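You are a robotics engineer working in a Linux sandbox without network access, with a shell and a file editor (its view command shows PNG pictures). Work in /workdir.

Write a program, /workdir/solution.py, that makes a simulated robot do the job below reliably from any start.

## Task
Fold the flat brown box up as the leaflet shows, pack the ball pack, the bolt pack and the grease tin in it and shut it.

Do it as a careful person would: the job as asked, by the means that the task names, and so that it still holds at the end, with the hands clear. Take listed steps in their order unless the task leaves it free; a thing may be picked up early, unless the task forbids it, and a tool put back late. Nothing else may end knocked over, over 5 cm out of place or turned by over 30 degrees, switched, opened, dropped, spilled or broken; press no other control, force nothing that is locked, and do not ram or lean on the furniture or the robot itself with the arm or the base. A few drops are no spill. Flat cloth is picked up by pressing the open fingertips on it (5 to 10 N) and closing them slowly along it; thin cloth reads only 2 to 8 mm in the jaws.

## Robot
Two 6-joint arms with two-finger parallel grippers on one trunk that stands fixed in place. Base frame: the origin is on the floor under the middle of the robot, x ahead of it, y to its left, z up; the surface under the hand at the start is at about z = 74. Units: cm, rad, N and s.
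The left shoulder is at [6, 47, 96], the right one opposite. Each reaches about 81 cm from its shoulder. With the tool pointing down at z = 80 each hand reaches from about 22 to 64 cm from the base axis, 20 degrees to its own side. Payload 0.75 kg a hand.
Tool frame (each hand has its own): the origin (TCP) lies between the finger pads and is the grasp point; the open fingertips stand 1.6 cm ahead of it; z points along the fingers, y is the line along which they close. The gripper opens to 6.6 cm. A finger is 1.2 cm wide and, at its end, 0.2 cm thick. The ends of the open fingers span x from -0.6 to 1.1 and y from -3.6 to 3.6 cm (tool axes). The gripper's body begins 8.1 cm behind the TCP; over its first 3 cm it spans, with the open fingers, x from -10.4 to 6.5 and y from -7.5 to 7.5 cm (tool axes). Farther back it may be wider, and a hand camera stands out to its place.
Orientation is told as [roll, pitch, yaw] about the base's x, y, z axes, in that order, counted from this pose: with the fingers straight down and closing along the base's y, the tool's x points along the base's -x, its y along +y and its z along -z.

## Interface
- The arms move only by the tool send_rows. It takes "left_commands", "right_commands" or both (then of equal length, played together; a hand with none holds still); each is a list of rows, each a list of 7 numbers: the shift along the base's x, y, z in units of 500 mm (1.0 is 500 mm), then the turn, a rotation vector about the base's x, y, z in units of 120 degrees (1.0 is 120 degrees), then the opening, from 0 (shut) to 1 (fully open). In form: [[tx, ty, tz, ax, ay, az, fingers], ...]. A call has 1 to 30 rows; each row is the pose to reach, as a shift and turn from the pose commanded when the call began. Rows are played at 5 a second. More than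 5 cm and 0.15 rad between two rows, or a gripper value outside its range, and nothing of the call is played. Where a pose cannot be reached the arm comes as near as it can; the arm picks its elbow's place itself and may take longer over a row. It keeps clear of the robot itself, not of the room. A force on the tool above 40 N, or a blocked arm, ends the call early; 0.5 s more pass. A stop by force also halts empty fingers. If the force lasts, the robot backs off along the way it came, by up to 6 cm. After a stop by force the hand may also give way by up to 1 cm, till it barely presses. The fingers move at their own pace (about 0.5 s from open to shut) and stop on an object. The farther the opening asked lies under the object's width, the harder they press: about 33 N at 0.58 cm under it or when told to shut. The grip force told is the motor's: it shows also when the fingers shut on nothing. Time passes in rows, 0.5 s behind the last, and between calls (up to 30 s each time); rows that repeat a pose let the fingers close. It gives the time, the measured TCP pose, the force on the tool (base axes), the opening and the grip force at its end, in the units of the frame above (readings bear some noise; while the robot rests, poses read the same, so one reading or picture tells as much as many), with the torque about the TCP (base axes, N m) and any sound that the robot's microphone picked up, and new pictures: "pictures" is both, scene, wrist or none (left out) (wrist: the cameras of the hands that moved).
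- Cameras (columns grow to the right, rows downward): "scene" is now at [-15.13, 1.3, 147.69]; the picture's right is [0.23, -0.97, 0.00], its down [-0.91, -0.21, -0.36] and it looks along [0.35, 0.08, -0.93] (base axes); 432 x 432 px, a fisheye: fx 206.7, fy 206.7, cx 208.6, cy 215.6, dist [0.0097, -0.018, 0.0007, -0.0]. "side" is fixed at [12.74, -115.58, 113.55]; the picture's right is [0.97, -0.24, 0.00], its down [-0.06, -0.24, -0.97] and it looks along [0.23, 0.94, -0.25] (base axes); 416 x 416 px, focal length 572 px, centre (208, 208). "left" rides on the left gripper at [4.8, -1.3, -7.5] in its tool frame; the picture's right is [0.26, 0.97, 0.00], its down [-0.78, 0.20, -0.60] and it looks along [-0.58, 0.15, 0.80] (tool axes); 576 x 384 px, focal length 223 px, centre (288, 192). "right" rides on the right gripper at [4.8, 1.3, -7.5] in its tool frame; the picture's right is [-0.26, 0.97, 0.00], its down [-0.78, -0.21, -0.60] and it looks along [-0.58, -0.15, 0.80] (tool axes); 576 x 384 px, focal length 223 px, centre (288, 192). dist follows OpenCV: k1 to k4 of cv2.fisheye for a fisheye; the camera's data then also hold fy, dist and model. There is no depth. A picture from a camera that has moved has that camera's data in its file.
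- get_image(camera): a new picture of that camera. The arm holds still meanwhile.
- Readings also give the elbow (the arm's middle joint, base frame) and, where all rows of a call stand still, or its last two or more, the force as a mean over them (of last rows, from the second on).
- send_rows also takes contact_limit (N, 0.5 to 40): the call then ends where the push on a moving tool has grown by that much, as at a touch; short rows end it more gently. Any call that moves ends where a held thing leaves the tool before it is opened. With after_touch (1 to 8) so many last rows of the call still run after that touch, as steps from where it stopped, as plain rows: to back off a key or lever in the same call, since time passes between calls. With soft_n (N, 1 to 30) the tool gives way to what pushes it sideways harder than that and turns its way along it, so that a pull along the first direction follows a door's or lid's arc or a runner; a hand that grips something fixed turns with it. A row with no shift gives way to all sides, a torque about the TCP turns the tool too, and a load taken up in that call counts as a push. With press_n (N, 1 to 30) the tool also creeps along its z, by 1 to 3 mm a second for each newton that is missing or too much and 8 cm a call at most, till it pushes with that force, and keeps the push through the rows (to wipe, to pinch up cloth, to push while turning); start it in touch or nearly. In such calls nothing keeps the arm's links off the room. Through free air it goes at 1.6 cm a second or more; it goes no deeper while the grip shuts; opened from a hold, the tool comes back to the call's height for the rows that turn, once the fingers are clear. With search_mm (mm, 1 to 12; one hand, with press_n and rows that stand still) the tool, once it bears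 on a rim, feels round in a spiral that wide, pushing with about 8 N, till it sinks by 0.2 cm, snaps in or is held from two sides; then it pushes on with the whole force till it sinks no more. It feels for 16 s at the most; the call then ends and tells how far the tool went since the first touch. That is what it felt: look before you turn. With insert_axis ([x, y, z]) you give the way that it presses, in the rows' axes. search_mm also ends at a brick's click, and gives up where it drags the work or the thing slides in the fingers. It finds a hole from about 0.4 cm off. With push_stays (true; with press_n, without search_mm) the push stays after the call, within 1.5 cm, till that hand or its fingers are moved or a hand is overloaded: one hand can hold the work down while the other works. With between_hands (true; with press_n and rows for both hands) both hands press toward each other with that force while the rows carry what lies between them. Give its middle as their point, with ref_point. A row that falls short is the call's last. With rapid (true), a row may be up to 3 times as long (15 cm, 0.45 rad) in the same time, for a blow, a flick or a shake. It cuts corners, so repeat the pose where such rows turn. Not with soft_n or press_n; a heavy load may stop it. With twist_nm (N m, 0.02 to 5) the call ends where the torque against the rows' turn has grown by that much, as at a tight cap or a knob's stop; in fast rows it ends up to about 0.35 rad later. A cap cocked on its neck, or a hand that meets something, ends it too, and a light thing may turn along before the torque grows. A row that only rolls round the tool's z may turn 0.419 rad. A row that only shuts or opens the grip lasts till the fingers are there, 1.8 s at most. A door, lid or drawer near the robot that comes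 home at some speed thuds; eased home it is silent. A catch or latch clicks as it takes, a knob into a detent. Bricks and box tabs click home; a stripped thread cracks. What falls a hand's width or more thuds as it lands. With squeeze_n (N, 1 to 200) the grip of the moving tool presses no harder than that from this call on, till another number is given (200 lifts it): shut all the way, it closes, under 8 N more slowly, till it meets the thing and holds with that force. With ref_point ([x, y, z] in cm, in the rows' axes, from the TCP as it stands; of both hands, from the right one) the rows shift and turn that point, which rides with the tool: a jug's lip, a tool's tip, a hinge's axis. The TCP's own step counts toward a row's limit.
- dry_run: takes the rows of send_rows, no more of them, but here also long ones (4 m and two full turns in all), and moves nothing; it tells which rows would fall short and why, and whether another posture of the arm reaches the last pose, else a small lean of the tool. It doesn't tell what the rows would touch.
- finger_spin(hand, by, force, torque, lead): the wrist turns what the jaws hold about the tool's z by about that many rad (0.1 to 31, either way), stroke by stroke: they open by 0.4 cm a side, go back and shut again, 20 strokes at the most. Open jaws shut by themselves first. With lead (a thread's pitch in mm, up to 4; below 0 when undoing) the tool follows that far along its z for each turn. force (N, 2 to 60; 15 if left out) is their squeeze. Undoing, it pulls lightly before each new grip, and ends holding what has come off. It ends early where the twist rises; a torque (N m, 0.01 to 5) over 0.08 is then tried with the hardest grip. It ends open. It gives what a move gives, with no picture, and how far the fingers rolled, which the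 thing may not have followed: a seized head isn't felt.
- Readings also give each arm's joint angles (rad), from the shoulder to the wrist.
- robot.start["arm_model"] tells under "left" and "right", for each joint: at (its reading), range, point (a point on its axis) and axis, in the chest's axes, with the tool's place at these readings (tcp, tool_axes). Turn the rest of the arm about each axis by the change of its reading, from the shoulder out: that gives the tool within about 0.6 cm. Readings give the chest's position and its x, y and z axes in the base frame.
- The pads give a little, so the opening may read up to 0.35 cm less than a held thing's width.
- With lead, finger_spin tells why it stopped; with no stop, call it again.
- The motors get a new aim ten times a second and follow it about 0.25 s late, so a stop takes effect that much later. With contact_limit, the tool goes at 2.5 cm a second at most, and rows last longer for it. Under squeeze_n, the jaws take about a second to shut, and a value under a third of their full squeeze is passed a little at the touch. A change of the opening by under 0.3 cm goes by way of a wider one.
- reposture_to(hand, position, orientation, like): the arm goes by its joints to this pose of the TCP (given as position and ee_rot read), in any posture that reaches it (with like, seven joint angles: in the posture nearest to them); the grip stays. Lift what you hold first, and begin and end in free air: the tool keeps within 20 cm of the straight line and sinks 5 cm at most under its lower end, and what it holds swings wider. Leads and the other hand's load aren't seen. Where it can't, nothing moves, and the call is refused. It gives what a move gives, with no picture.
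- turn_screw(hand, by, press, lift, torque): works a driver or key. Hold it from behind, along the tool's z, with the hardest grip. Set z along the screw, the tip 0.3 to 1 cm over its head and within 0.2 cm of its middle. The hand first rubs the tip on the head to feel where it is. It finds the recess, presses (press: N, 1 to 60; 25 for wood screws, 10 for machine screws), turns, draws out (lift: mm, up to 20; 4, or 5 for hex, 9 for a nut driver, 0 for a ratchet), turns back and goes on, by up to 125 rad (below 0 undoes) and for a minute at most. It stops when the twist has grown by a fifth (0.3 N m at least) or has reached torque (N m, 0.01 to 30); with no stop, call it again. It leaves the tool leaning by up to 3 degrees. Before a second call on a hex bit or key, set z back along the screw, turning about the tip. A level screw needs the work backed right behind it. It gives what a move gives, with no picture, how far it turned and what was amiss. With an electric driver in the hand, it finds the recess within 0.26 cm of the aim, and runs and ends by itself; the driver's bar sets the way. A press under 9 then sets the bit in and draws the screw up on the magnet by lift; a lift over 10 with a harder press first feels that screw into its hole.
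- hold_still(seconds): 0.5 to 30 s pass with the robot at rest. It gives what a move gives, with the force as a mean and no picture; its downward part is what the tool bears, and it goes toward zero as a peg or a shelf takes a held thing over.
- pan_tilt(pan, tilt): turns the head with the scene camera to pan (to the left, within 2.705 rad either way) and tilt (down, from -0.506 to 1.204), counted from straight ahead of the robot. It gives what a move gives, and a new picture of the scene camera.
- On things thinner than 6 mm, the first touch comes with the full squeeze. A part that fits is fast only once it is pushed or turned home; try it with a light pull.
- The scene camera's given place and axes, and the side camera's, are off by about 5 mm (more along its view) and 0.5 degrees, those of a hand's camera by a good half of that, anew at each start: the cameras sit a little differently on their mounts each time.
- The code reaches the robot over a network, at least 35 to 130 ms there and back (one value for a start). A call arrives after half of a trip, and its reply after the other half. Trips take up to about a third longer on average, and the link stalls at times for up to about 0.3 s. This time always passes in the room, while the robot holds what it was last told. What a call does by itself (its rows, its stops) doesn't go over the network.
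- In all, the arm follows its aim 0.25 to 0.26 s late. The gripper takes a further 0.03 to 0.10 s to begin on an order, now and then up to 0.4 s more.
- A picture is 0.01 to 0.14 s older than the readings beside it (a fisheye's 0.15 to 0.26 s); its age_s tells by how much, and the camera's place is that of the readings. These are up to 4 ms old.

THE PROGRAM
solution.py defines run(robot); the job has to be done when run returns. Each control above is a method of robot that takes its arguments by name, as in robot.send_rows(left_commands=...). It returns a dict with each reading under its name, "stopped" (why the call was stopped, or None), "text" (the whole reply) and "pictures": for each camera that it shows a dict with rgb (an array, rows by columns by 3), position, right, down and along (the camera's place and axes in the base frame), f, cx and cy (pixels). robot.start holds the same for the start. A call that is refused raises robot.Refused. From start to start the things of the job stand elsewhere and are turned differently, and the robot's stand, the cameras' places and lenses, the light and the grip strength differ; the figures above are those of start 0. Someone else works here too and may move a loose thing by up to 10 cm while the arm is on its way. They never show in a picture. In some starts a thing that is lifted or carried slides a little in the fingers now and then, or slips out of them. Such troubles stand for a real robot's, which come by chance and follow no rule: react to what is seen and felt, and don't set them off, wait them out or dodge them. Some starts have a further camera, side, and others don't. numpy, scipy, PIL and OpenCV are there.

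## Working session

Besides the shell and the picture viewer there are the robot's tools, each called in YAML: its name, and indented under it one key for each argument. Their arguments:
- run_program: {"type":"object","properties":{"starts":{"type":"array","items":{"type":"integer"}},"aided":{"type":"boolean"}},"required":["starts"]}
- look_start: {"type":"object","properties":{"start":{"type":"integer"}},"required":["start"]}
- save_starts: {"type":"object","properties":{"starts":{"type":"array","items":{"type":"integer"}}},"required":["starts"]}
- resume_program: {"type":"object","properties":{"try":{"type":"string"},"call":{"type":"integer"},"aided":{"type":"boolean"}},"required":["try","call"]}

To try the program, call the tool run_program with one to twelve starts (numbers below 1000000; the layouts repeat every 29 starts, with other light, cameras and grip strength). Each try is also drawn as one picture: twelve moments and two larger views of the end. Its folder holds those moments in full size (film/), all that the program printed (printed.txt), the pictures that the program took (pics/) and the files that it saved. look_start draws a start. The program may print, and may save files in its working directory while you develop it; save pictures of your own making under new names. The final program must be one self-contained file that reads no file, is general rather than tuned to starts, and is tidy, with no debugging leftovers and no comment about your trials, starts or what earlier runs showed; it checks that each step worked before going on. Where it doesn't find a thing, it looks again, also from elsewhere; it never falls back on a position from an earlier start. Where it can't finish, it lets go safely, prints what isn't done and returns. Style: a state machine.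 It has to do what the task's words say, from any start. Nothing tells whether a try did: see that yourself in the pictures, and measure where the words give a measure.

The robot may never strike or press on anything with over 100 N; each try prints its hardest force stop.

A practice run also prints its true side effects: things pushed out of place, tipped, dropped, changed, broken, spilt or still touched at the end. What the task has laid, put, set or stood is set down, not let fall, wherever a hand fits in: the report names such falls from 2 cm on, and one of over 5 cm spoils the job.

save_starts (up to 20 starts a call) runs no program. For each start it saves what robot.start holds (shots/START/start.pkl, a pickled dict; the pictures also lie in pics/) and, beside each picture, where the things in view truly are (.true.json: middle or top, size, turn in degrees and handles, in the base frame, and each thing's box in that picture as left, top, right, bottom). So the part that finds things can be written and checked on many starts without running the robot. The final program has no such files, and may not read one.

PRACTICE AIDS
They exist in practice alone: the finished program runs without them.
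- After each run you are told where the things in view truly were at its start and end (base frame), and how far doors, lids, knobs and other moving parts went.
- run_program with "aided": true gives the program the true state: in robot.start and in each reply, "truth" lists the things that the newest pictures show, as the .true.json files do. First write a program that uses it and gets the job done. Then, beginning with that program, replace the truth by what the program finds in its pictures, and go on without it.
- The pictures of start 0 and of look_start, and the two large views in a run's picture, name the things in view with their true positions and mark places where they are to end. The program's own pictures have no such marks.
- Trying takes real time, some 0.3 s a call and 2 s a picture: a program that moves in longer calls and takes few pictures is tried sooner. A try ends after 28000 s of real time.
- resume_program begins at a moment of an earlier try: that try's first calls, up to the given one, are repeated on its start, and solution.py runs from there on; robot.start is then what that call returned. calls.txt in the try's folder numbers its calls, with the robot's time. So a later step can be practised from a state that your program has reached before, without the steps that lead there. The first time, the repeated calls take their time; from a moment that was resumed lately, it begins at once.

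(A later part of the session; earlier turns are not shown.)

```bash
cd /workdir; cat src/c_track.py src/e_items.py; cat dev/harness.py dev/full.py
```

```text
# ---------------------------------------------------------------- seeing the box

class Camera:
    """A picture with its camera's place."""

    def __init__(self, picture):
        self.picture = picture
        self.eye = vec(*picture["position"])
        self.axes = np.column_stack([picture[key] for key in ("right", "down", "along")])
        self.f = picture["f"]

    def move(self, pivot, rotation, shift):
        self.eye, self.axes = pivot + rotation @ (self.eye - pivot) + shift, rotation @ self.axes

    def project(self, points):
        """Pixel columns and rows, counted from the middle of the first pixel."""
        local, p = (points - self.eye) @ self.axes, self.picture
        if p.get("model") == "fisheye":
            radius = np.maximum(np.hypot(local[..., 0], local[..., 1]), 1e-9)
            angle = np.arctan2(radius, local[..., 2])
            scale = angle * np.polyval([*p["dist"][::-1], 1], angle ** 2) / radius
        else:
            scale = 1 / np.maximum(local[..., 2], 0.05)
        return local[..., :2] * scale[..., None] * (p["f"], p.get("fy", p["f"])) + (p["cx"] - 0.5, p["cy"] - 0.5)

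    def plan_view(self, xs, ys, height):
        """The picture as it would look from above on a level plane; rows go with x, columns with y."""
        points = np.stack(np.broadcast_arrays(xs[:, None], ys[None], height), -1)
        pixels = self.project(points).astype(np.float32)
        return cv2.remap(self.picture["rgb"], pixels[..., 0], pixels[..., 1], cv2.INTER_LINEAR)


def brownness(rgb):
    rgb = rgb.astype(np.float32) + 10
    return np.log(rgb[..., 0] / rgb[..., 2])


class View:
    """A picture's feature maps, with the state of the arms when it was taken."""

    def __init__(self, name, picture, arms):
        self.name, self.picture = name, picture
        smooth = cv2.GaussianBlur(picture["rgb"].astype(np.float32), (0, 0), 0.6)
        self.brown, self.light = brownness(smooth), np.log(smooth.mean(2) + 10)
        self.covered = np.zeros(self.brown.shape, np.uint8)
        self.blockers = np.vstack([arm.spheres() for hand, arm in arms.items() if hand != name])
        if name in arms:
            arm = self.arm = arms[name]
            self.q, self.width = arm.q, arm.width
            self.cover_fingers()

    def cover_fingers(self):
        camera = Camera(self.picture)
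        point, rotation = self.arm.forward(self.q)[:2]
        for s in (-1, 1):
            corners = vec(*[(x, s * (self.width / 2 + y), z) for x, y, z in FINGER])
            hull = cv2.convexHull(np.clip(camera.project(point + corners @ rotation.T), -3000, 3000).astype(np.int32))
            cv2.fillConvexPoly(self.covered, hull, 1)
        self.covered = cv2.dilate(self.covered, np.ones((15, 15), np.uint8))

    def shows(self, camera, points):
        """Which points lie in the picture with no arm before them."""
        distance = np.linalg.norm(points - camera.eye, axis=1, keepdims=True)
        balls = self.blockers[:, :3] - camera.eye
        ahead = (points - camera.eye) / distance @ balls.T
        along = np.clip(ahead, 0, distance)
        clear = ((balls ** 2).sum(1) - 2 * along * ahead + along ** 2 > self.blockers[:, 3] ** 2).all(1)
        pixels = camera.project(points)
        return clear & ((pixels > 2) & (pixels < vec(*self.brown.shape[::-1]) - 3)).all(1)

    def profiles(self, image, pixels, normals, offsets, order=1, outside=np.nan):
        at = pixels[:, None] + offsets[None, :, None] * normals[:, None]
        return map_coordinates(image, [at[..., 1], at[..., 0]], order=order, cval=outside)

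    def steps(self, image, pixels, normals, reach):
        """How much the image falls across each normal, at offsets within the reach; NaN where it is covered."""
        offsets = np.arange(-reach - 1.5, reach + 1.6, 0.5)
        values = self.profiles(image, pixels, normals, offsets)
        values[self.profiles(self.covered, pixels, normals, offsets, 0, 1) > 0] = np.nan
        return values[:, :-6] - values[:, 6:], offsets[3:-3]


FINGER = [(x, y, z) for z, xs, ys in ((1.55, (-0.15, 0.9), (0, 0.15)), (-3.0, (-2.2, 2.2), (0.3, 2.35)),
                                      (-4.7, (-2.9, 2.9), (0.4, 2.7))) for x in xs for y in ys]
FINGER_EDGES = [((0.88, 0, 1.55), (-0.12, 0, 1.55)), ((-0.12, 0, 1.55), (-0.72, 0.1, 0.05)),
                ((0.88, 0.1, 1.55), (1.18, 0.83, 0.05))]


def peaks(strength, offsets):
    """The place and height of each profile's highest peak."""
    strength = np.nan_to_num(strength)
    best, height = strength.argmax(1), strength.max(1)
    near = np.abs(np.arange(len(offsets)) - best[:, None]) < 5
    weight = np.clip(strength - 0.5 * height[:, None], 0, None) * near
    inside = (best > 0) & (best < len(offsets) - 1)
    return (weight * offsets).sum(1) / np.maximum(weight.sum(1), 1e-9), height * inside


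class Tracker:
    """Kalman filter over the box's place and creases and the errors of the arms and cameras."""

    PLACE, ANGLES, SCENE, JITTER = slice(0, 3), slice(3, 17), slice(17, 23), slice(47, 53)
    JOINTS = {"left": slice(23, 29), "right": slice(35, 41)}
    STRETCH = {"left": slice(29, 32), "right": slice(41, 44)}
    MOUNT = {"left": slice(32, 35), "right": slice(44, 47)}

    def __init__(self, arms):
        self.arms = arms
        self.x = np.zeros(53)
        self.x[0] = 40
        self.half_brown = dict.fromkeys((*HANDS, "scene"), 0.3)  # for each camera, the shade between card and table
        arm = [0.02, 0.015, 0.015, 0.05, 0.04, 0.04] + [0.15, 0.15, 0.4] + [0.3] * 3
        self.cov = np.diag(np.square([2, 2, 0.1] + [0.002] * 14 + [0.5] * 3 + [0.01] * 3 + 2 * arm + [0.1] * 6))

    @property
    def origin(self):
        return vec(self.x[0], self.x[1], TABLE)

    @property
    def axes(self):
        return spin(Z, self.x[2])

    def angle(self, crease):
        return np.degrees(self.x[3 + CREASES.index(crease)])

    def angles(self, supposed):
        """All creases' angles in radians, with some supposed to stand otherwise."""
        return [np.radians(supposed[name]) if name in supposed else angle for name, angle in zip(CREASES, self.x[self.ANGLES])]

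    def poses(self, supposed=()):
        return panel_poses(self.x[self.PLACE], self.angles(supposed))

    def point(self, panel, flat, supposed=()):
        """Where a point of the flat blank is, in the box's frame."""
        rotations, shifts = self.poses(supposed)
        return (rotations[NAMES.index(panel)] @ flat + shifts[NAMES.index(panel)] - self.origin) @ self.axes

    def reset(self, index, value, spread):
        self.x[index] = value
        self.cov[index, :] = self.cov[:, index] = 0
        self.cov[index, index] = spread ** 2

    def expect(self, crease, degrees, spread):
        self.reset(3 + CREASES.index(crease), np.radians(degrees), np.radians(spread))

    def loosen(self, shift, degrees):
        """The box may have moved by about that much."""
        self.cov[self.PLACE, self.PLACE] += np.diag(np.square([shift, shift, np.radians(degrees)]))

    def camera(self, view):
        """The view's camera at its true place, and the twist (about the origin) that each state gives it."""
        camera, x = Camera(view.picture), self.x
        twists = np.zeros((len(x), 6))

        def free(part, pivot):
            camera.move(pivot, matrix(x[part][3:]), x[part][:3])
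            twists[part] = np.block([[np.eye(3), np.zeros((3, 3))], [np.cross(pivot, np.eye(3)), np.eye(3)]])

        if view.name == "scene":
            free(self.SCENE, camera.eye)
            return camera, twists
        hand = view.name
        read, read_axes = view.arm.forward(view.q)[:2]
        true, axes, jacobian, joints = view.arm.forward(view.q + x[self.JOINTS[hand]])
        camera.move(read, axes @ read_axes.T, true - read + axes @ (x[self.STRETCH[hand]] + x[self.MOUNT[hand]]))
        twists[self.JOINTS[hand]] = np.c_[np.cross(joints, jacobian[3:].T), jacobian[3:].T]
        twists[self.STRETCH[hand], :3] = twists[self.MOUNT[hand], :3] = axes.T
        free(self.JITTER, true)
        return camera, twists

    def edges(self, view, camera, poses):
        """The card's edges that the camera can see: points, panels, pixels, outward normals, and whether card lies behind."""
        rotations, shifts = poses[0][EDGE_PANELS], poses[1][EDGE_PANELS]
        points = np.einsum("nij,nj->ni", rotations, EDGE_POINTS) + shifts
        outward, face = np.einsum("nij,nj->ni", rotations, EDGE_NORMALS), rotations[:, :, 2]
        distance = np.linalg.norm(points - camera.eye, axis=1, keepdims=True)
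        sight = (points - camera.eye) / distance
        across = unit(np.cross(np.cross(face, outward), sight))
        across *= np.sign((across * outward).sum(1, keepdims=True))
        seen = np.abs((face * sight).sum(1)) > 0.12
        seen &= first_card(poses, camera.eye, points - 0.05 * outward) > 1 - 0.5 / distance[:, 0]
        points = points + face * np.sign((across * face).sum(1, keepdims=True)) * CARD / 2
        beyond = first_card(poses, camera.eye, points + across * np.maximum(3 * distance / camera.f, 0.3))
        seen &= beyond > 1 + 1.0 / distance[:, 0]
        seen &= view.shows(camera, points)
        pixels = camera.project(points)
        tangent = camera.project(points + 0.05 * np.cross(face, outward)) - pixels
        normals = unit(tangent[:, ::-1] * (1, -1))
        normals *= np.sign((normals * (camera.project(points + 0.05 * across) - pixels)).sum(1, keepdims=True))
        return points[seen], EDGE_PANELS[seen], pixels[seen], normals[seen], np.isfinite(beyond[seen])

    def sensitivity(self, camera, twists, poses, points, panels, normals):
        """Pixels that each edge point moves along its normal, per unit of each state."""
        pixels = camera.project(points)
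        slope = np.stack([((camera.project(points + 0.01 * e) - pixels) * normals).sum(1) / 0.01 for e in np.eye(3)], 1)
        twists = -twists
        twists[0, :3], twists[1, :3], twists[2] = X, Y, np.r_[np.cross(self.origin, Z), Z]
        for k, name in enumerate(CREASES, 1):
            axis, point = poses[0][k] @ PANELS[name][2], poses[0][k] @ vec(*PANELS[name][1], 0) + poses[1][k]
            twists[2 + k] = np.r_[np.cross(point, axis), axis]
        rates = np.c_[slope, np.cross(points, slope)] @ twists.T
        rates[:, self.ANGLES] *= CARRIES[panels]
        return rates, np.linalg.norm(slope, axis=1)

    def update(self, view):
        """Fits the model to the card's outline. Returns 1 if the picture fits, -1 if it doesn't, 0 if it shows too little."""
        for k, spread in zip(range(47, 53), [0.1] * 3 + [0.005] * 3):
            self.reset(k, 0, spread)
        prior, precision = self.x.copy(), np.linalg.inv(self.cov)
        cov, expected, count = self.cov, 0, 0
        for shrink in (1, 0.7, 0.45, 0.3, 0.18, 0.1, 0, 0):
            (camera, twists), poses = self.camera(view), self.poses()
            points, panels, pixels, normals, on_card = self.edges(view, camera, poses)
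            points, panels, pixels, normals = (a[~on_card] for a in (points, panels, pixels, normals))
            if len(points) < 10:
                break
            rates, scale = self.sensitivity(camera, twists, poses, points, panels, normals)
            reach = np.clip(3 * shrink * np.sqrt(((rates @ self.cov) * rates).sum(1)), 2 + 0.2 * scale, 45)
            steps, offsets = view.steps(view.brown, pixels, normals, np.ceil(reach.max()))
            shown = np.isfinite(steps[:, len(offsets) // 2])
            miss, height = peaks(steps * np.clip(1.5 - np.abs(offsets) / reach[:, None], 0, 1), offsets)
            found = shown & (height > 0.12)
            noise = np.hypot(0.5, 0.12 * scale)
            tolerance = np.maximum(noise, reach / 4)
            state = self.x
            for _ in range(5):
                residual = miss - rates @ (state - self.x)
                weight = found / (1 + (residual / tolerance) ** 2) ** 2 / (2 * np.hypot(noise, shrink * reach / 4)) ** 2
                cov = np.linalg.inv(precision + rates.T @ (weight[:, None] * rates))
                state = prior + cov @ rates.T @ (weight * (miss + rates @ (self.x - prior)))
            self.x = state
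            expected, count = shown.sum(), (found & (np.abs(residual) < 2 * noise)).sum()
        if count < max(expected / 2, 20):
            self.x = prior
        else:
            self.cov = (cov + cov.T) / 2
            self.half_brown[view.name] = np.median(view.profiles(view.brown, pixels + miss[:, None] * normals, normals, np.zeros(1))[found])
        for hand, arm in self.arms.items():
            arm.offsets, arm.stretch = self.x[self.JOINTS[hand]].copy(), self.x[self.STRETCH[hand]].copy()
        return 1 if count >= max(expected / 2, 20) else -int(expected >= 30 and count < 0.4 * expected)

    def locate(self, views):
        """Tries places within 4 cm and 15 degrees of the supposed one, and takes that where the card's outline shows best."""
        tries = vec(*product(np.linspace(-1, 1, 13), repeat=3))
        moves, scores = tries * (4, 4, np.radians(15)), -8 * (tries ** 2).sum(1)
        turns = matrix(moves[:, 2:] * Z)
        for view in views:
            camera = self.camera(view)[0]
            points, _, _, normals, on_card = self.edges(view, camera, self.poses())
            points, normals = points[~on_card], normals[~on_card]
            pixels = camera.project((points - self.origin) @ turns.transpose(0, 2, 1) + self.origin + (moves * (1, 1, 0))[:, None])
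            across = normals * 0.6 * camera.f / np.linalg.norm(points - camera.eye, axis=1, keepdims=True)
            brown = np.where(view.covered, np.nan, view.brown)
            inside, outside = (map_coordinates(brown, (pixels + s * across).T[::-1], order=0, cval=np.nan) for s in (-1, 1))
            scores += np.nansum(np.clip((inside - outside) / 0.25, -1, 1), 0)
        self.x[self.PLACE] += moves[scores.argmax()]
        self.loosen(0.7, 2.5)

    def favours(self, first, second, *views):
        """Of the places where two sets of crease angles would look different, the share that looks like the first."""
        votes = np.concatenate([self.votes(view, first, second) for view in views])
        return (votes.sum() + 3) / (len(votes) + 6)

    def votes(self, view, first, second):
        camera, guesses = self.camera(view)[0], [self.poses(first), self.poses(second)]
        panels = FACE_PANELS[CARRIES[FACE_PANELS][:, [CREASES.index(name) for name in {**first, **second}]].any(1)]
        points = np.vstack([np.einsum("nij,nj->ni", rotations[panels], FACE_POINTS[np.isin(FACE_PANELS, panels)]) + shifts[panels]
                            for rotations, shifts in guesses])
        points = points[view.shows(camera, points)]
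        columns, rows = np.round(camera.project(points)).astype(int).T
        card = [np.isfinite(first_card(poses, camera.eye, points)) for poses in guesses]
        telling = (card[0] != card[1]) & (view.covered[rows, columns] == 0)
        agrees = (view.brown[rows, columns] > self.half_brown[view.name]) == card[0]
< truncated lines 274-289 >
...):
            at = pixels(points)
            normals = unit((pixels(points + 0.05 * tangents) - at)[:, ::-1] * (1, -1))
            normals *= np.sign((normals * (at - pixels(middles))).sum(1, keepdims=True))
            offsets = np.arange(-reach - 1, reach + 1.1, 0.5)
            values = np.exp(view.profiles(view.light, at, normals, offsets))
            miss, height = peaks(values[:, 4:] - values[:, :-4], offsets[2:-2])
            rates = np.stack([((pixels(points - 0.01 * e) - at) * normals).sum(1) / 0.01 for e in np.eye(3)], 1)
            step = np.zeros(3)
            for _ in range(5):
                weight = (height > 15) / (1 + ((miss - rates @ step) / (reach / 3)) ** 2)
                step = np.linalg.solve(rates.T @ (weight[:, None] * rates) + 10 * np.eye(3), rates.T @ (weight * miss) - 10 * shift)
            shift = shift + step
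        if np.mean((height > 15) & (np.abs(miss) < 1.5)) < 0.6:
            return False
        for k, value in enumerate(shift):
            self.reset(self.MOUNT[view.name].start + k, value, 0.05)
        return True

    def search(self, view, turns, stands):
        """Searches the table for the box's shape, turned by these angles and with its creases in one of these stands. Returns whether it shows."""
        cell, span = 0.5, 36
        camera = self.camera(view)[0]
        xs, ys = np.arange(25 - span, 60 + span, cell), np.arange(-35 - span, 20 + span, cell)
        plan = camera.plan_view(xs, ys, TABLE + CARD)
        brown = brownness(plan)
        table = (xs[:, None] > 25) & (xs[:, None] < 65) & (np.abs(ys + 10) < 40) & (plan.max(2) > 70)
        low, high = np.percentile(brown[table], (25, 94))
        evidence = np.clip((brown - (low + high) / 2) / (high - low + 1e-6) * 4, -1, 1) * (plan.max(2) > 70) * (xs[:, None] > 23)
        found = []
        for stand, yaw in product(stands, self.x[2] + np.radians(turns)):
            shape = np.zeros((int(2 * span / cell) + 1,) * 2, np.float32)
            for rotation, shift, outline in zip(*panel_poses((*self.x[:2], yaw), self.angles(stand)), OUTLINES):
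                rays = outline @ rotation.T + shift - camera.eye
                shadow = camera.eye + rays * (TABLE + CARD / 2 - camera.eye[2]) / rays[:, 2:]
                cv2.fillConvexPoly(shape, np.round(((shadow - self.origin)[:, 1::-1] + span) / cell).astype(np.int32), 1)
            shape = 2 * shape - cv2.dilate(shape, np.ones((9, 9), np.uint8))
            _, score, _, (column, row) = cv2.minMaxLoc(cv2.matchTemplate(evidence.astype(np.float32), shape, cv2.TM_CCORR))
            found.append((score / np.abs(shape).sum(), (xs[row] + span, ys[column] + span, yaw), stand))
        score, place, stand = max(found, key=lambda match: match[0])
        before = self.x.copy(), self.cov.copy()
        self.x[self.PLACE] = place
        self.loosen(1.0, 3)
        for crease, degrees in stand.items():
            self.expect(crease, degrees, 7)
        if score > 0.4 and self.update(view) >= 0:
            return True
        self.x, self.cov = before
        return False

# ---------------------------------------------------------------- seeing the table and the things to pack

ITEM_HEIGHT, GRIP_HEIGHT = 2.0, 0.6
WITHIN_REACH = ((20, 65), (-7, 47))  # of the left hand, in x and y


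class Item:
    """A thing to pack: its top is a rim of one colour round a white label."""

    def __init__(self, name, tint, size, label, berth):
        self.name, self.tint, self.size, self.label, self.berth = name, tint, vec(*size), vec(*label), vec(*berth, CARD)
        self.round = size[0] == size[1]
        self.centre, self.yaw, self.fell = None, 0.0, False

    def template(self, cell, yaw):
        """Weights that reward colour on the rim and punish it on the label and round the thing."""
        steps = np.arange(-int(5 / cell), int(5 / cell) + 1) * cell
        local = np.stack(np.meshgrid(steps, steps, indexing="ij"), -1) @ turn(Z, yaw)[:2, :2]

        def beyond(size):
            return np.linalg.norm(local, axis=-1) - size[0] / 2 if self.round else (np.abs(local) - size / 2).max(-1)

        label, body = beyond(self.label), beyond(self.size)
        parts = ((label > 0) & (body < 0), 1), ((label < 0) & (label > -1), -1), ((body > 1.0) & (body < 2.0), -0.9)
        return sum(weight * part / part.sum() for part, weight in parts).astype(np.float32)

    def find(self, camera, near=None, floor=0.0):
        """Searches the table or the box's floor, near a point or all over. Returns whether the thing shows there."""
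        bounds, cell, enough = (WITHIN_REACH, 0.15, 0.26) if near is None else (near[:2, None] + (-6, 6), 0.1, 0.2)
        xs, ys = (np.arange(low - 5, high + 5, cell) for low, high in bounds)
        plan = camera.plan_view(xs, ys, TABLE + floor + ITEM_HEIGHT).astype(np.float32)
        logs = np.log(plan + 25)
        table = (plan.max(2) > 70) & (brownness(plan) < 0.3)
        if table.any():
            logs -= np.median(logs[table], 0)
        colour = np.clip(self.tint(*np.moveaxis(logs, 2, 0)), 0, None) * (plan.max(2) > 35)
        evidence = np.tanh(colour / 0.25).astype(np.float32)
        best = enough
        for yaw in [0] if self.round else np.arange(-90, 90, 4):
            template = self.template(cell, yaw)
            _, score, _, (column, row) = cv2.minMaxLoc(cv2.matchTemplate(evidence, template, cv2.TM_CCORR))
            if score > best:
                best, self.yaw = score, float(yaw)
                self.centre = vec(xs[row + len(template) // 2], ys[column + len(template) // 2], TABLE + floor)
        return best > enough


def things_to_pack():
    return [Item("ball pack", lambda r, g, b: np.minimum(b - g, (b - r) / 2), (5.4, 3.8), (4.65, 3.1), (-3.0, 2.7)),
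            Item("bolt pack", lambda r, g, b: g - np.maximum(r, b), (5.6, 3.4), (4.85, 2.75), (3.1, 2.7)),
            Item("grease tin", lambda r, g, b: (r - g - 1.5 * np.abs(g - b)) / 2, (5.4, 5.4), (3.8, 3.8), (0, -3.5))]


class Table:
    """The table's near and left edges, and where it is bare, from a picture of the scene."""

    CELL = 0.4

    def __init__(self, camera):
        self.xs, self.ys = np.arange(14, 70, self.CELL), np.arange(-2, 56, self.CELL)
        plan = cv2.GaussianBlur(camera.plan_view(self.xs, self.ys, TABLE).astype(np.float32), (0, 0), 0.8)
        plan /= np.median(plan[(self.xs > 33) & (self.xs < 58)][:, (self.ys > 18) & (self.ys < 32)])
        along_x, along_y = (np.abs(np.roll(plan, 2, k) - np.roll(plan, -2, k)).max(2) for k in (0, 1))
        self.left = self.first_edge(self.ys, np.percentile(along_y[(self.xs > 33) & (self.xs < 58)], 40, 0), self.ys > 25)
        stretch = (self.ys > self.left - 24) & (self.ys < self.left - 2)
        self.near = self.first_edge(self.xs[::-1], np.percentile(along_x[:, stretch], 40, 1)[::-1], self.xs[::-1] < 38)
        self.room = cv2.distanceTransform((np.hypot(along_x, along_y) < 0.25).astype(np.uint8), cv2.DIST_L2, 5) * self.CELL

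    @staticmethod
    def first_edge(places, steps, allowed):
        for k in np.flatnonzero(allowed[:-4]):
            if steps[k] > 0.07 and steps[k] == steps[k:k + 4].max():
                return places[k]
        raise Trouble("an edge of the table doesn't show")

    def bare_spots(self, radius):
        """Points of the table that have nothing within that radius."""
        x, y = np.meshgrid(self.xs, self.ys, indexing="ij")
        bare = (self.room > radius) & (x > self.near + radius) & (y < self.left - radius)
        return np.c_[x[bare], y[bare], np.full(bare.sum(), TABLE)]


# ---------------------------------------------------------------- DEV HARNESS
import pickle, base64, json, time
LOG = open('log.txt', 'a')
def log(*a): print(*a, file=LOG, flush=True)
def f2(v, n=2): return '[' + ' '.join(f'{x:.{n}f}' for x in np.ravel(v)) + ']'
TRUE_NAME = {'back wall': 'back wall', 'right back ear': 'near back ear', 'left back ear': 'far back ear', 'right front ear': 'near front ear', 'left front ear': 'far front ear', 'right side': 'near side', 'left side': 'far side', 'lid': 'lid', 'right lid wing': 'near wing', 'left lid wing': 'far wing', 'front wall': 'front wall', 'wall top': 'wall top', 'inner wall': 'inner wall', 'lid flap': 'flap'}
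def short(n): return {"far wing":"FWG","near wing":"NWG"}.get(n) or ("".join(w[0] for w in n.split()).upper() if " " in n else n)
class DEV: n = 0; truth = {}; job = None; angles = {}; clock = 0; hist = []; state = ''
class DevRobot:
    def __init__(s, robot):
        s._r = robot; s.start = robot.start; s.Refused = robot.Refused; s._truth(robot.start)
    def _truth(s, r):
        DEV.clock = r.get('clock', DEV.clock)
        for t in r.get('truth') or []:
            n = t['name'].replace('flat brown box ', ''); DEV.truth[n] = t
            if n in TRUE_NAME: DEV.angles[TRUE_NAME[n]] = t['now']
    def __getattr__(s, name):
        f = getattr(s._r, name)
        def call(**k):
            dump()
            if name == 'send_rows' and DEV.state in FILM: k['pictures'] = 'wrist'
            try: r = f(**k)
            except s._r.Refused as e:
                log(DEV.n, 'REFUSED', name, e); raise
            DEV.n += 1; s._truth(r)
            for l in r['text'].split('\n'):
                if l.strip() and not l.startswith(('clock', 'left_', 'right_', 'chest', 'head', 'left joints', 'right joints', 'truth', 'taken', 'stops so far')): log(DEV.n, '  !', l[:260])
            return r
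        return call
def plain(o):
    if isinstance(o, Goal): return ('Goal', o.__dict__)
    if isinstance(o, Table): return ('Table', {k: (v.astype(np.float16) if k == 'room' else v) for k, v in o.__dict__.items()})
    if isinstance(o, Item): return None
    if isinstance(o, list) and o and isinstance(o[0], Item): return ('Items', [{k: v for k, v in i.__dict__.items() if k != 'tint'} for i in o])
    return o
def state():
    j = DEV.job; g = j.rig
    return dict(n=DEV.n, clicks=g.clicks, state=DEV.state, arms={h: {k: plain(v) for k, v in a.__dict__.items()} for h, a in g.arms.items()},
                box={k: v for k, v in g.box.__dict__.items() if k != 'arms'}, truth=DEV.truth, angles=DEV.angles,
                job={k: plain(v) for k, v in j.__dict__.items() if k not in ('rig', 'box', 'arms', 'robot')})
PENDING = {}
def dump():
    if DEV.job is not None and DEV.n in PENDING:
        with open('states.pkl', 'ab') as f: pickle.dump(PENDING.pop(DEV.n), f)
def mark():
    if DEV.job is not None: PENDING[DEV.n] = pickle.loads(pickle.dumps(state()))
def restore(j, blob):
    s = pickle.loads(base64.b64decode(blob)); DEV.n = s['n']; DEV.truth = s['truth']; DEV.angles = s['angles']; j.rig.clicks = s.get('clicks', 0)
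    def un(v):
        if not (isinstance(v, tuple) and len(v) == 2 and isinstance(v[0], str)): return v
        if v[0] == 'Goal': return Goal(**v[1])
        if v[0] == 'Table': t = Table.__new__(Table); t.__dict__.update(v[1]); return t
        if v[0] == 'Items':
            out = things_to_pack()
            for i, d in zip(out, v[1]): i.__dict__.update({k: w for k, w in d.items() if k != 'berth'})
            return out
        return v
    for h, d in s['arms'].items(): j.rig.arms[h].__dict__.update({k: un(v) for k, v in d.items()})
    j.rig.box.__dict__.update(s['box']); j.__dict__.update({k: un(v) for k, v in s['job'].items()})
def status():
    b = DEV.job.rig.box; t = DEV.truth.get('flat brown box'); o = f'est{f2(b.x[:2],1)} {np.degrees(b.x[2]):.1f}'
    if t: o += f" T{f2(t['centre'],1)} {t['yaw']%360-180:.0f}" + (f" tilt{t['tilt']}" if t['tilt'] else '')
    for c in CREASES:
        if abs(b.angle(c)) > 2 or abs(DEV.angles.get(c, 0)) > 2: o += f" {short(c)}={b.angle(c):.0f}" + (f"/{DEV.angles[c]:.0f}" if c in DEV.angles else '')
    return o
_move = Rig.move
def move(self, paths, *a, **k):
    try: return _move(self, paths, *a, **k)
    except Trouble as e:
        log(DEV.n, 'STOP', e); raise
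    finally:
        o = f'{DEV.n} t={DEV.clock:.0f}'
        for h in (HANDS if VERBOSE > 1 else paths):
            arm = self.arms[h]; B = self.box.axes; p, R = arm.true_tip()
            o += f" |{h[0]} {f2(self.tip(h))} d{f2((p-arm.goal.tip)@B)} e{np.degrees(np.linalg.norm(rotvec(R@arm.goal.rotation.T))):.1f} F{f2(arm.force@B,0)} w{arm.width:.2f}"
        log(o); mark()
        if DEV.state in FILM: log('     ', status())
Rig.move = move
_update = Tracker.update
def update(self, view, *a, **k):
    r = _update(self, view, *a, **k)
    if DEV.job is not None: log(DEV.n, 'see', view.name, r, status()); mark()
    return r
Tracker.update = update
_wait = Rig.wait
def wait(self, s): _wait(self, s); mark()
Rig.wait = wait
_view = Rig.view
def view(self, c):
    v = _view(self, c); mark(); return v
Rig.view = view
VERBOSE = 1
_find = Item.find
def find(self, *a, **k):
    r = _find(self, *a, **k); t = DEV.truth.get(self.name)
    if r: log(DEV.n, 'item', self.name, f2(self.centre[:2], 1), self.yaw, *((f2(t['centre'], 1), (t['yaw'] + 90) % 180 - 90) if t else ())); mark()
    return r
Item.find = find
def peek(cam='scene'):
    DEV.job.rig.view(cam); log(DEV.n, 'peek', cam, status())
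def traced(cls, name, label):
    f = getattr(cls, name)
    def g(self, *a, **k):
        r = f(self, *a, **k); log(DEV.n, label, *[x for x in a if isinstance(x, (str, dict, int, float))], '->', round(float(r), 2)); return r
    setattr(cls, name, g)
traced(Tracker, 'favours', 'favours'); traced(Job, 'pry', 'pry'); traced(Hinge, 'angle', 'hinge'); traced(Tracker, 'search', 'search')
_init = Job.__init__
def init(self, robot):
    _init(self, robot); DEV.job = self
    if SAVED: restore(self, SAVED)
Job.__init__ = init
_states_of = states_of
def states_of(job):
    states = _states_of(job); order = list(states); skip = set(order[:order.index(BEGIN)]) if BEGIN else set()
    def wrap(name, action):
        def f():
            if name in skip: skip.discard(name); return
            if name == UNTIL: raise KeyboardInterrupt
            DEV.state = name; mark(); log('==', name, DEV.n, f't={DEV.clock:.0f}')
            if name in BEFORE: BEFORE.pop(name)(job)
            try: action()
            except Trouble as e: log('== TROUBLE', name, DEV.n, e); raise
            if PEEK and not FAKE: peek('scene')
        return f
    return {n: (wrap(n, a), b) for n, (a, b) in states.items()}
_run = run
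def run(robot):
    try:
        if 'experiment' in globals(): experiment(Job(DevRobot(robot)))
        else: _run(DevRobot(robot))
    except KeyboardInterrupt: pass
    except Exception:
        import traceback; log(traceback.format_exc())
    finally: dump(); log('END', DEV.n, f't={DEV.clock:.0f}', status())
FILM = (); FAKE = False; BEGIN = UNTIL = None; PEEK = True; BEFORE = {}
def sync(*names):
    """dev only: take crease angles from the truth"""
    for c in names or CREASES:
        if c in DEV.angles: DEV.job.box.expect(c, DEV.angles[c], 3 if abs(DEV.angles[c]) > 1 else 0.2)
    mark()
pass
```

```bash
cd /workdir; sed -n '/== fold the flap/,/== raise the lid/p' runs/061_start43/log.txt | cut -c1-230 | head -120
```

```text
== fold the flap 310 t=560
311 t=563 |r [3.30 -34.98 9.68] d[-0.20 -0.11 -0.28] e0.2 F[-4 -1 1] w6.57
312 t=565 |l [-0.69 -20.27 2.14] d[0.11 -0.27 0.06] e0.1 F[-5 6 2] w6.59
313 see left 1 est[38.4 10.4] 0.0 T[38.7 10.9 74.2] 1 FS=91/90 NS=90/90 FFE=89/90 NFE=89/90 FBE=85/85 NBE=86/84 FW=90/90 WT=90/89 IW=90/90 FWG=61/62 NWG=66/66
314 t=567 |l [-0.71 -19.88 0.56] d[0.09 0.12 -0.02] e0.6 F[6 -9 17] w6.57
315 t=569 |r [3.48 -30.49 2.15] d[-0.02 -0.01 -0.01] e0.3 F[-2 -2 2] w6.57
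316 see right 1 est[38.2 10.4] 0.1 T[38.7 10.9 74.2] 1 FS=91/90 NS=90/90 FFE=89/90 NFE=89/90 FBE=85/85 NBE=86/84 FW=90/90 WT=90/89 IW=90/90 FWG=61/62 NWG=66/66
317 t=572 |r [3.28 -29.53 1.00] d[-0.22 0.34 0.04] e1.2 F[-2 -15 3] w6.58 |l [-0.71 -19.68 0.56] d[-0.03 0.28 -0.03] e0.7 F[1 6 20] w6.59
318 t=576 |r [2.04 -25.63 3.81] d[-1.46 3.51 0.45] e2.7 F[0 -1 -4] w6.56
318 pry 13 0 -> 3.83
319 t=578 |r [3.49 -30.64 4.51] d[-0.01 0.03 0.05] e0.3 F[4 3 -3] w6.56 |l [-0.62 -19.59 0.55] d[0.06 0.36 -0.04] e0.9 F[2 -0 23] w6.63
320 t=579 |r [3.42 -31.46 9.86] d[-0.08 -0.09 -0.11] e0.3 F[-0 1 -3] w6.56
321 favours {'flap': 19.200000000000003} {'flap': 4.800000000000001} -> 0.5
321 favours {'flap': 33.599999999999994} {'flap': 4.800000000000001} -> 0.17
321 favours {'flap': 48} {'flap': 4.800000000000001} -> 0.1
321 see right 1 est[38.0 10.6] 1.1 T[37.9 11.3 74.2] 3 FS=91/90 NS=90/90 FFE=89/90 NFE=89/90 FBE=85/85 NBE=86/84 FW=90/90 WT=90/89 IW=90/90 FWG=61/62 NWG=66/66 flap=4/0
322 t=582 |r [3.33 -30.41 2.09] d[-0.17 0.07 -0.07] e0.2 F[-4 -3 2] w6.56
323 see right 1 est[37.7 10.8] 1.5 T[37.9 11.3 74.2] 3 FS=91/90 NS=90/90 FFE=89/90 NFE=89/90 FBE=85/85 NBE=86/84 FW=90/90 WT=90/89 IW=90/90 FWG=61/62 NWG=66/66 flap=3/0
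324 t=584 |r [3.50 -29.43 1.00] d[0.00 0.44 0.04] e1.1 F[-3 -17 8] w6.59 |l [-0.66 -19.88 0.54] d[0.05 0.48 -0.05] e0.8 F[2 7 22] w6.63
325 t=589 |r [2.17 -25.53 4.02] d[-1.33 3.62 0.66] e3.0 F[1 -0 -3] w6.58
325 pry 13 0 -> 3.91
326 t=590 |r [3.80 -30.63 4.45] d[0.30 0.04 -0.02] e0.5 F[5 3 -3] w6.58 |l [-0.60 -19.81 0.54] d[0.11 0.54 -0.04] e0.7 F[-2 4 22] w6.63
327 t=592 |r [3.62 -31.35 9.88] d[0.12 0.02 -0.09] e0.1 F[1 -0 -3] w6.58
328 favours {'flap': 19.200000000000003} {'flap': 4.800000000000001} -> 0.5
328 favours {'flap': 33.599999999999994} {'flap': 4.800000000000001} -> 0.21
328 favours {'flap': 48} {'flap': 4.800000000000001} -> 0.12
328 see right 1 est[37.7 11.0] 2.6 T[37.1 11.7 74.2] 5 FS=91/90 NS=90/90 FFE=89/90 NFE=89/90 FBE=85/85 NBE=86/84 FW=90/90 WT=90/89 IW=90/90 FWG=61/62 NWG=66/66 flap=5/0
329 t=594 |r [3.41 -30.62 2.14] d[-0.09 -0.14 -0.03] e0.3 F[-3 -3 3] w6.58
330 see right 1 est[37.3 11.2] 3.2 T[37.1 11.7 74.2] 5 FS=91/90 NS=90/90 FFE=89/90 NFE=89/90 FBE=85/85 NBE=86/84 FW=90/90 WT=90/89 IW=90/90 FWG=61/62 NWG=66/66 flap=4/0
331 t=597 |r [3.38 -29.54 0.98] d[-0.12 0.33 0.01] e1.0 F[-4 -18 4] w6.61 |l [-0.77 -20.14 0.52] d[0.17 0.62 -0.06] e0.8 F[-0 11 23] w6.63
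332 t=601 |r [2.11 -25.54 3.73] d[-1.39 3.60 0.38] e3.0 F[2 -1 -6] w6.59
332 pry 13 0 -> 3.88
333 t=603 |r [3.61 -30.42 4.43] d[0.11 0.25 -0.03] e0.5 F[5 3 -3] w6.59 |l [-0.64 -20.06 0.55] d[0.30 0.70 -0.03] e0.8 F[2 1 22] w6.62
334 t=604 |r [3.49 -31.20 9.99] d[-0.01 0.18 0.03] e0.2 F[-0 1 -4] w6.59
335 favours {'flap': 19.200000000000003} {'flap': 4.800000000000001} -> 0.5
335 favours {'flap': 33.599999999999994} {'flap': 4.800000000000001} -> 0.21
335 favours {'flap': 48} {'flap': 4.800000000000001} -> 0.12
335 see right 1 est[37.3 11.3] 4.3 T[36.3 11.9 74.2] 8 FS=91/90 NS=90/90 FFE=89/90 NFE=89/90 FBE=85/85 NBE=86/84 FW=90/90 WT=90/89 IW=90/90 FWG=61/62 NWG=66/66 flap=6/1
336 t=607 |r [3.53 -30.61 2.32] d[0.03 -0.14 0.15] e0.4 F[-2 -1 2] w6.59
337 see right 1 est[37.1 11.5] 4.8 T[36.3 11.9 74.2] 8 FS=91/90 NS=90/90 FFE=89/90 NFE=89/90 FBE=85/85 NBE=86/84 FW=90/90 WT=90/89 IW=90/90 FWG=61/62 NWG=66/66 flap=5/1
338 t=609 |r [3.35 -29.56 0.95] d[-0.15 0.31 -0.01] e1.1 F[-5 -19 9] w6.62 |l [-0.98 -20.37 0.53] d[0.34 0.73 -0.05] e0.9 F[0 11 24] w6.63
339 t=614 |r [1.88 -25.68 3.39] d[-1.62 3.47 0.03] e3.0 F[-2 -3 -8] w6.59
339 pry 13 0 -> 3.83
340 t=615 |r [3.58 -30.72 4.28] d[0.08 -0.04 -0.19] e0.7 F[4 2 -4] w6.59 |l [-0.88 -20.41 0.55] d[0.44 0.69 -0.03] e0.9 F[-2 7 22] w6.62
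341 t=616 |r [3.55 -31.22 9.99] d[0.05 0.15 0.02] e0.3 F[0 1 -4] w6.59
342 favours {'flap': 19.200000000000003} {'flap': 4.800000000000001} -> 0.5
342 favours {'flap': 33.599999999999994} {'flap': 4.800000000000001} -> 0.17
342 favours {'flap': 48} {'flap': 4.800000000000001} -> 0.1
342 see right 1 est[37.0 11.6] 6.0 T[35.5 12.0 74.2] 11 FS=91/90 NS=90/90 FFE=89/90 NFE=89/90 FBE=85/85 NBE=86/84 FW=90/90 WT=90/89 IW=90/90 FWG=61/62 NWG=66/66 flap=7/2
343 t=619 |r [3.68 -30.53 2.22] d[0.18 -0.05 0.06] e0.2 F[-2 -2 2] w6.59
344 see right 1 est[36.9 11.7] 6.3 T[35.5 12.0 74.2] 11 FS=91/90 NS=90/90 FFE=89/90 NFE=89/90 FBE=85/85 NBE=86/84 FW=90/90 WT=90/89 IW=90/90 FWG=61/62 NWG=66/66 flap=7/2
345 t=622 |r [3.29 -29.44 1.00] d[-0.21 0.43 0.03] e1.3 F[-5 -18 9] w6.58 |l [-1.24 -20.56 0.53] d[0.42 0.70 -0.06] e1.1 F[-3 15 23] w6.63
346 t=626 |r [2.38 -26.02 3.89] d[-1.12 3.12 0.53] e2.7 F[0 -4 -4] w6.58
346 pry 13 0 -> 3.36
347 t=628 |r [3.51 -30.66 4.50] d[0.01 0.01 0.04] e0.1 F[5 3 -4] w6.60 |l [-1.20 -20.54 0.54] d[0.46 0.72 -0.05] e1.2 F[2 3 25] w6.63
348 t=629 |r [3.46 -31.18 9.66] d[-0.04 0.19 -0.30] e0.2 F[1 0 -3] w6.60
349 favours {'flap': 19.200000000000003} {'flap': 4.800000000000001} -> 0.5
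349 favours {'flap': 33.599999999999994} {'flap': 4.800000000000001} -> 0.71
349 favours {'flap': 48} {'flap': 33.599999999999994} -> 0.27
349 see right 1 est[36.8 11.8] 7.5 T[34.9 12.1 74.2] 12 FS=91/90 NS=90/90 FFE=89/90 NFE=89/90 FBE=85/85 NBE=86/84 FW=90/90 WT=90/89 IW=90/90 FWG=61/62 NWG=66/66 flap=36/34
350 t=632 |r [3.41 -30.70 2.30] d[-0.09 -0.23 0.14] e0.3 F[-3 -2 2] w6.60
351 see right 0 est[36.8 11.8] 7.5 T[34.9 12.1 74.2] 12 FS=91/90 NS=90/90 FFE=89/90 NFE=89/90 FBE=85/85 NBE=86/84 FW=90/90 WT=90/89 IW=90/90 FWG=61/62 NWG=66/66 flap=36/34
352 t=634 |r [2.53 -27.64 1.03] d[-0.97 2.24 0.07] e1.5 F[-5 -4 1] w6.59 |l [-1.57 -20.60 0.54] d[0.46 0.67 -0.04] e1.1 F[1 6 22] w6.63
353 t=638 |r [2.69 -26.49 3.17] d[-0.81 2.65 0.41] e2.0 F[2 -2 -7] w6.59
353 pry 8 0.6 -> 2.8
354 t=640 |r [2.91 -26.85 3.79] d[-0.59 1.01 -0.10] e0.8 F[1 -2 -7] w6.59 |l [-1.57 -20.61 0.54] d[0.47 0.67 -0.04] e1.0 F[1 1 23] w6.62
355 t=642 |r [3.20 -24.51 2.94] d[-0.30 0.58 -0.10] e0.4 F[-3 -3 5] w3.01 |l [-1.57 -20.61 0.54] d[0.47 0.67 -0.04] e0.9 F[2 1 23] w6.63
355 hinge -> 147.21
356 t=644 |r [3.19 -24.52 2.95] d[-0.31 0.57 -0.09] e0.5 F[-0 -2 4] w2.98
356 hinge -> 146.96
357 t=645 |r [3.19 -24.56 2.98] d[-0.31 0.54 -0.05] e0.7 F[-4 -3 4] w2.98
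357 hinge -> 146.2
358 t=647 |r [3.33 -24.57 3.02] d[-0.17 0.52 -0.02] e0.4 F[-2 -1 3] w2.98
358 hinge -> 145.65
359 t=649 |r [3.33 -24.58 3.01] d[-0.17 0.51 -0.03] e0.3 F[-3 -1 4] w2.98
359 hinge -> 145.72
360 t=650 |r [3.34 -24.59 3.01] d[-0.16 0.51 -0.03] e0.4 F[-3 -1 4] w2.98
360 hinge -> 145.66
361 t=652 |r [3.34 -24.59 3.01] d[-0.16 0.51 -0.03] e0.4 F[-3 -1 4] w3.00
361 hinge -> 145.66
362 t=654 |r [3.34 -24.59 3.01] d[-0.16 0.51 -0.03] e0.4 F[-2 -1 2] w3.00
363 t=657 |r [3.61 -33.57 9.87] d[0.11 0.02 -0.09] e0.5 F[0 0 -2] w6.62
364 favours {'flap': 34.0} {'flap': 8.5} -> 0.83
364 favours {'flap': 59.49999999999999} {'flap': 34.0} -> 0.94
364 favours {'flap': 85} {'flap': 59.49999999999999} -> 0.97
364 see right 1 est[35.9 12.0] 8.8 T[34.9 12.0 74.2] 12 FS=91/90 NS=90/90 FFE=89/90 NFE=89/90 FBE=85/85 NBE=86/84 FW=90/90 WT=90/89 IW=90/90 FWG=61/62 NWG=66/66 flap=85/83
365 t=660 |l [-1.53 -21.54 10.99] d[0.17 0.05 0.40] e0.3 F[-1 1 -3] w6.63
366 peek scene est[35.9 12.0] 8.8 T[34.9 11.9 74.2] 12 FS=91/90 NS=90/90 FFE=89/90 NFE=89/90 FBE=85/85 NBE=86/84 FW=90/90 WT=90/89 IW=90/90 FWG=61/62 NWG=66/66 flap=85/83
== raise the lid 366 t=660
```

```bash
cd /workdir; for d in runs/052_* runs/053_* runs/061_*; do echo -n "$(basename $d): "; awk '/^== /{s=$0; sub(/^== /,"",s); sub(/ [0-9]+ t=.*/,"",s)} / pry /{c[s]=c[s]" "$NF} END{for(k in c) if (k ~ /flap|near side/) printf "%s:%s | ", k, c[k]; print ""}' $d/log.txt; done
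```

```text
052_start10: fold up the near side: 0.59 0.39 | fold the flap: 1.42 2.39 | 
052_start11: fold up the near side: 0.5 0.46 | fold the flap: 1.58 2.36 | 
052_start13: fold up the near side: 0.72 0.53 | fold the flap: 3.95 2.89 2.31 | 
052_start14: fold up the near side: 0.43 0.28 | fold the flap: 0.79 1.81 | 
052_start15: fold up the near side: 3.58 1.55 1.65 | fold the flap: 3.94 2.98 2.42 | 
052_start16: fold up the near side: 3.72 2.13 1.9 | fold the flap: 4.09 2.85 2.41 | 
052_start5: fold up the near side: 0.42 0.42 | fold the flap: 1.74 2.35 | 
052_start6: fold up the near side: 3.55 1.91 1.67 | fold the flap: 1.37 2.12 | 
053_start0: fold up the near side: 0.48 0.45 | fold the flap: 1.05 2.19 | 
053_start1: fold up the near side: 0.34 0.69 | fold the flap: 0.81 1.2 | 
053_start12: fold up the near side: 0.64 0.3 | fold the flap: 1.14 2.04 | 
053_start17: fold up the near side: 0.56 0.78 | fold the flap: 3.86 2.7 2.38 | 
053_start18: fold up the near side: 0.71 0.56 | 
053_start19: fold up the near side: 3.31 0.36 0.48 | fold the flap: 3.83 2.77 2.39 | 
053_start2: fold up the near side: 0.51 0.29 | fold the flap: 4.24 3.08 2.62 | 
053_start3: fold up the near side: 0.59 0.55 | fold the flap: 1.26 2.22 | 
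053_start4: fold up the near side: 0.56 0.19 | fold the flap: 4.22 2.97 2.44 | 
053_start7: fold up the near side: 0.87 0.63 | fold the flap: 0.89 1.81 | 
053_start8: fold up the near side: 3.25 1.1 1.52 | fold the flap: 3.87 2.95 2.4 | 
053_start9: fold up the near side: 3.79 1.5 1.68 | fold the flap: 3.91 2.99 2.47 | 
061_start30: fold up the near side: 3.86 2.18 1.85 | fold the flap: 4.09 3.0 2.53 | 
061_start31: fold up the near side: 0.61 0.35 | fold the flap: 0.86 2.05 | 
061_start32: fold up the near side: 0.63 0.26 | fold the flap: 1.29 2.24 | 
061_start33: fold up the near side: 0.42 0.26 | fold the flap: 1.92 2.29 | 
061_start38: fold up the near side: 3.59 0.98 1.75 | fold the flap: 0.61 1.85 | 
061_start39: fold up the near side: 0.39 0.69 | fold the flap: 1.14 2.33 | 
061_start41: fold up the near side: 0.57 0.18 | fold the flap: 0.58 1.87 | 
061_start43: fold up the near side: 2.47 1.62 1.87 | fold the flap: 3.83 3.91 3.88 3.83 3.36 2.8 | 
061_start45: fold up the near side: 1.05 0.29 | fold the flap: 3.96 2.92 2.42 | 
061_start46: fold up the near side: 0.57 0.61 | fold the flap: 1.2 1.99 | 
061_start47: fold up the near side: 0.43 0.87 | fold the flap: 0.29 1.38 | 
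061_start48: fold up the near side: 3.35 1.42 1.62 | fold the flap: 1.36 2.29 | 
```

```bash
cd /workdir; ls dev
```

```text
base.py
box.py
clear.py
e1.py
e10.py
e11.py
e12.py
e13.py
e14.py
e15.py
e16.py
e17.py
e18.py
e19.py
e2.py
e20.py
e21.py
e22.py
e23.py
e24.py
e25.py
e26.py
e27.py
e3.py
e4.py
e5.py
e6.py
e7.py
e8.py
e9.py
fake.py
flatfit.py
full.py
gauge.py
harness.py
hid.py
itemeval.py
items_sheet.py
itemset.py
kin.py
lagfit.py
lf.sh
lg.sh
lidv.py
loc.py
loc2.py
lt.sh
mk.py
ov.py
pic.py
pry.py
pry2.py
sm.sh
t1.py
t2.py
```

```bash
cd /workdir; for d in runs/061_*; do echo "$(basename $d): $(sed -n '/== fold the flap/,/== raise the lid/p' $d/log.txt | grep -B2 -m1 ' pry ' | cut -c1-150 | tr '\n' '#' | sed 's/#/\n    /g')"; done
```

```text
061_start30: 308 t=526 |r [3.42 -29.60 1.00] d[-0.08 0.27 0.03] e1.2 F[-7 -19 7] w6.59 |l [-0.72 -19.97 0.57] d[-0.09 0.00 -0.02] e0.7 F[-5 13 25] w6.56
    309 t=530 |r [1.90 -25.43 3.97] d[-1.60 3.71 0.61] e3.2 F[1 0 -4] w6.62
    309 pry 13 0 -> 4.09
    
061_start31: 295 t=545 |r [3.45 -29.70 1.06] d[-0.05 0.18 0.09] e1.8 F[-5 -17 8] w6.60 |l [-0.85 -19.96 0.56] d[-0.11 0.01 -0.02] e0.9 F[-2 8 23] w6.60
    296 t=549 |r [3.81 -28.53 3.88] d[0.31 0.62 0.52] e2.9 F[-2 -16 4] w6.59
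    296 pry 13 0 -> 0.86
    
061_start32: 282 t=524 |r [3.45 -29.57 0.99] d[-0.05 0.31 0.03] e0.9 F[-4 -19 5] w6.61 |l [-0.75 -19.79 0.60] d[0.05 0.16 0.01] e0.8 F[0 8 26] w6.62
    283 t=528 |r [3.79 -28.15 4.14] d[0.29 0.99 0.78] e2.6 F[-3 -13 5] w6.60
    283 pry 13 0 -> 1.29
    
061_start33: 285 t=527 |r [3.52 -29.66 0.95] d[0.02 0.21 -0.01] e0.9 F[-4 -20 7] w6.58 |l [-0.97 -19.87 0.50] d[-0.15 0.01 -0.08] e1.1 F[-1 10 25] w6.58
    286 t=532 |r [3.86 -27.80 4.68] d[0.36 1.34 1.32] e2.7 F[-2 -12 8] w6.57
    286 pry 13 0 -> 1.92
    
061_start38: 300 t=538 |r [3.37 -29.68 1.01] d[-0.13 0.20 0.04] e1.4 F[-5 -18 7] w6.60 |l [-0.71 -19.84 0.54] d[-0.02 0.01 -0.04] e1.2 F[-4 11 24] w6.61
    301 t=542 |r [3.63 -28.68 3.74] d[0.13 0.46 0.38] e2.3 F[-1 -15 3] w6.60
    301 pry 13 0 -> 0.61
    
061_start39: 329 t=586 |r [3.62 -29.72 1.02] d[0.12 0.16 0.06] e0.8 F[-5 -20 6] w6.60 |l [-0.68 -19.93 0.57] d[0.02 0.10 -0.02] e0.8 F[1 6 27] w6.60
    330 t=590 |r [4.06 -28.43 4.05] d[0.56 0.71 0.69] e2.8 F[-3 -16 5] w6.59
    330 pry 13 0 -> 1.14
    
061_start41: 286 t=516 |r [3.38 -29.77 1.01] d[-0.12 0.10 0.05] e1.2 F[-6 -19 8] w6.62 |l [-0.85 -19.87 0.50] d[-0.13 0.04 -0.09] e1.2 F[-2 11 24] w6.56
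    287 t=520 |r [3.74 -28.76 3.72] d[0.24 0.38 0.36] e2.3 F[-2 -16 4] w6.61
    287 pry 13 0 -> 0.58
    
061_start43: 317 t=572 |r [3.28 -29.53 1.00] d[-0.22 0.34 0.04] e1.2 F[-2 -15 3] w6.58 |l [-0.71 -19.68 0.56] d[-0.03 0.28 -0.03] e0.7 F[1 6 20] w6.59
    318 t=576 |r [2.04 -25.63 3.81] d[-1.46 3.51 0.45] e2.7 F[0 -1 -4] w6.56
    318 pry 13 0 -> 3.83
    
061_start45: 301 t=558 |r [3.31 -29.78 0.97] d[-0.19 0.09 0.01] e2.0 F[-5 -20 9] w6.61 |l [-0.92 -19.83 0.65] d[-0.12 0.15 0.07] e0.9 F[-1 9 26] w6.59
    302 t=563 |r [1.80 -25.61 3.92] d[-1.70 3.53 0.56] e3.2 F[-0 0 -3] w6.56
    302 pry 13 0 -> 3.96
    
061_start46: 280 t=515 |r [3.53 -29.67 0.94] d[0.03 0.21 -0.02] e1.1 F[-3 -20 4] w6.62 |l [-0.98 -19.68 0.60] d[-0.19 0.19 0.01] e1.0 F[-3 13 26] w6.61
    281 t=519 |r [3.96 -28.29 4.06] d[0.46 0.85 0.70] e2.5 F[-1 -14 4] w6.61
    281 pry 13 0 -> 1.2
    
061_start47: 273 t=501 |r [3.43 -29.78 0.97] d[-0.07 0.09 0.00] e1.5 F[-5 -21 8] w6.60 |l [-0.85 -20.23 0.71] d[-0.08 -0.14 0.13] e1.2 F[0 8 26] w6.58
    274 t=506 |r [3.70 -29.00 3.51] d[0.20 0.14 0.15] e2.6 F[-5 -18 3] w6.59
    274 pry 13 0 -> 0.29
    
061_start48: 298 t=526 |r [3.72 -29.73 1.05] d[0.22 0.14 0.09] e1.6 F[-4 -19 6] w6.60 |l [-0.92 -20.01 0.64] d[-0.13 0.03 0.05] e0.7 F[-0 9 26] w6.58
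    299 t=530 |r [4.03 -28.30 4.28] d[0.53 0.85 0.93] e3.0 F[-2 -14 6] w6.59
    299 pry 13 0 -> 1.36
    
```

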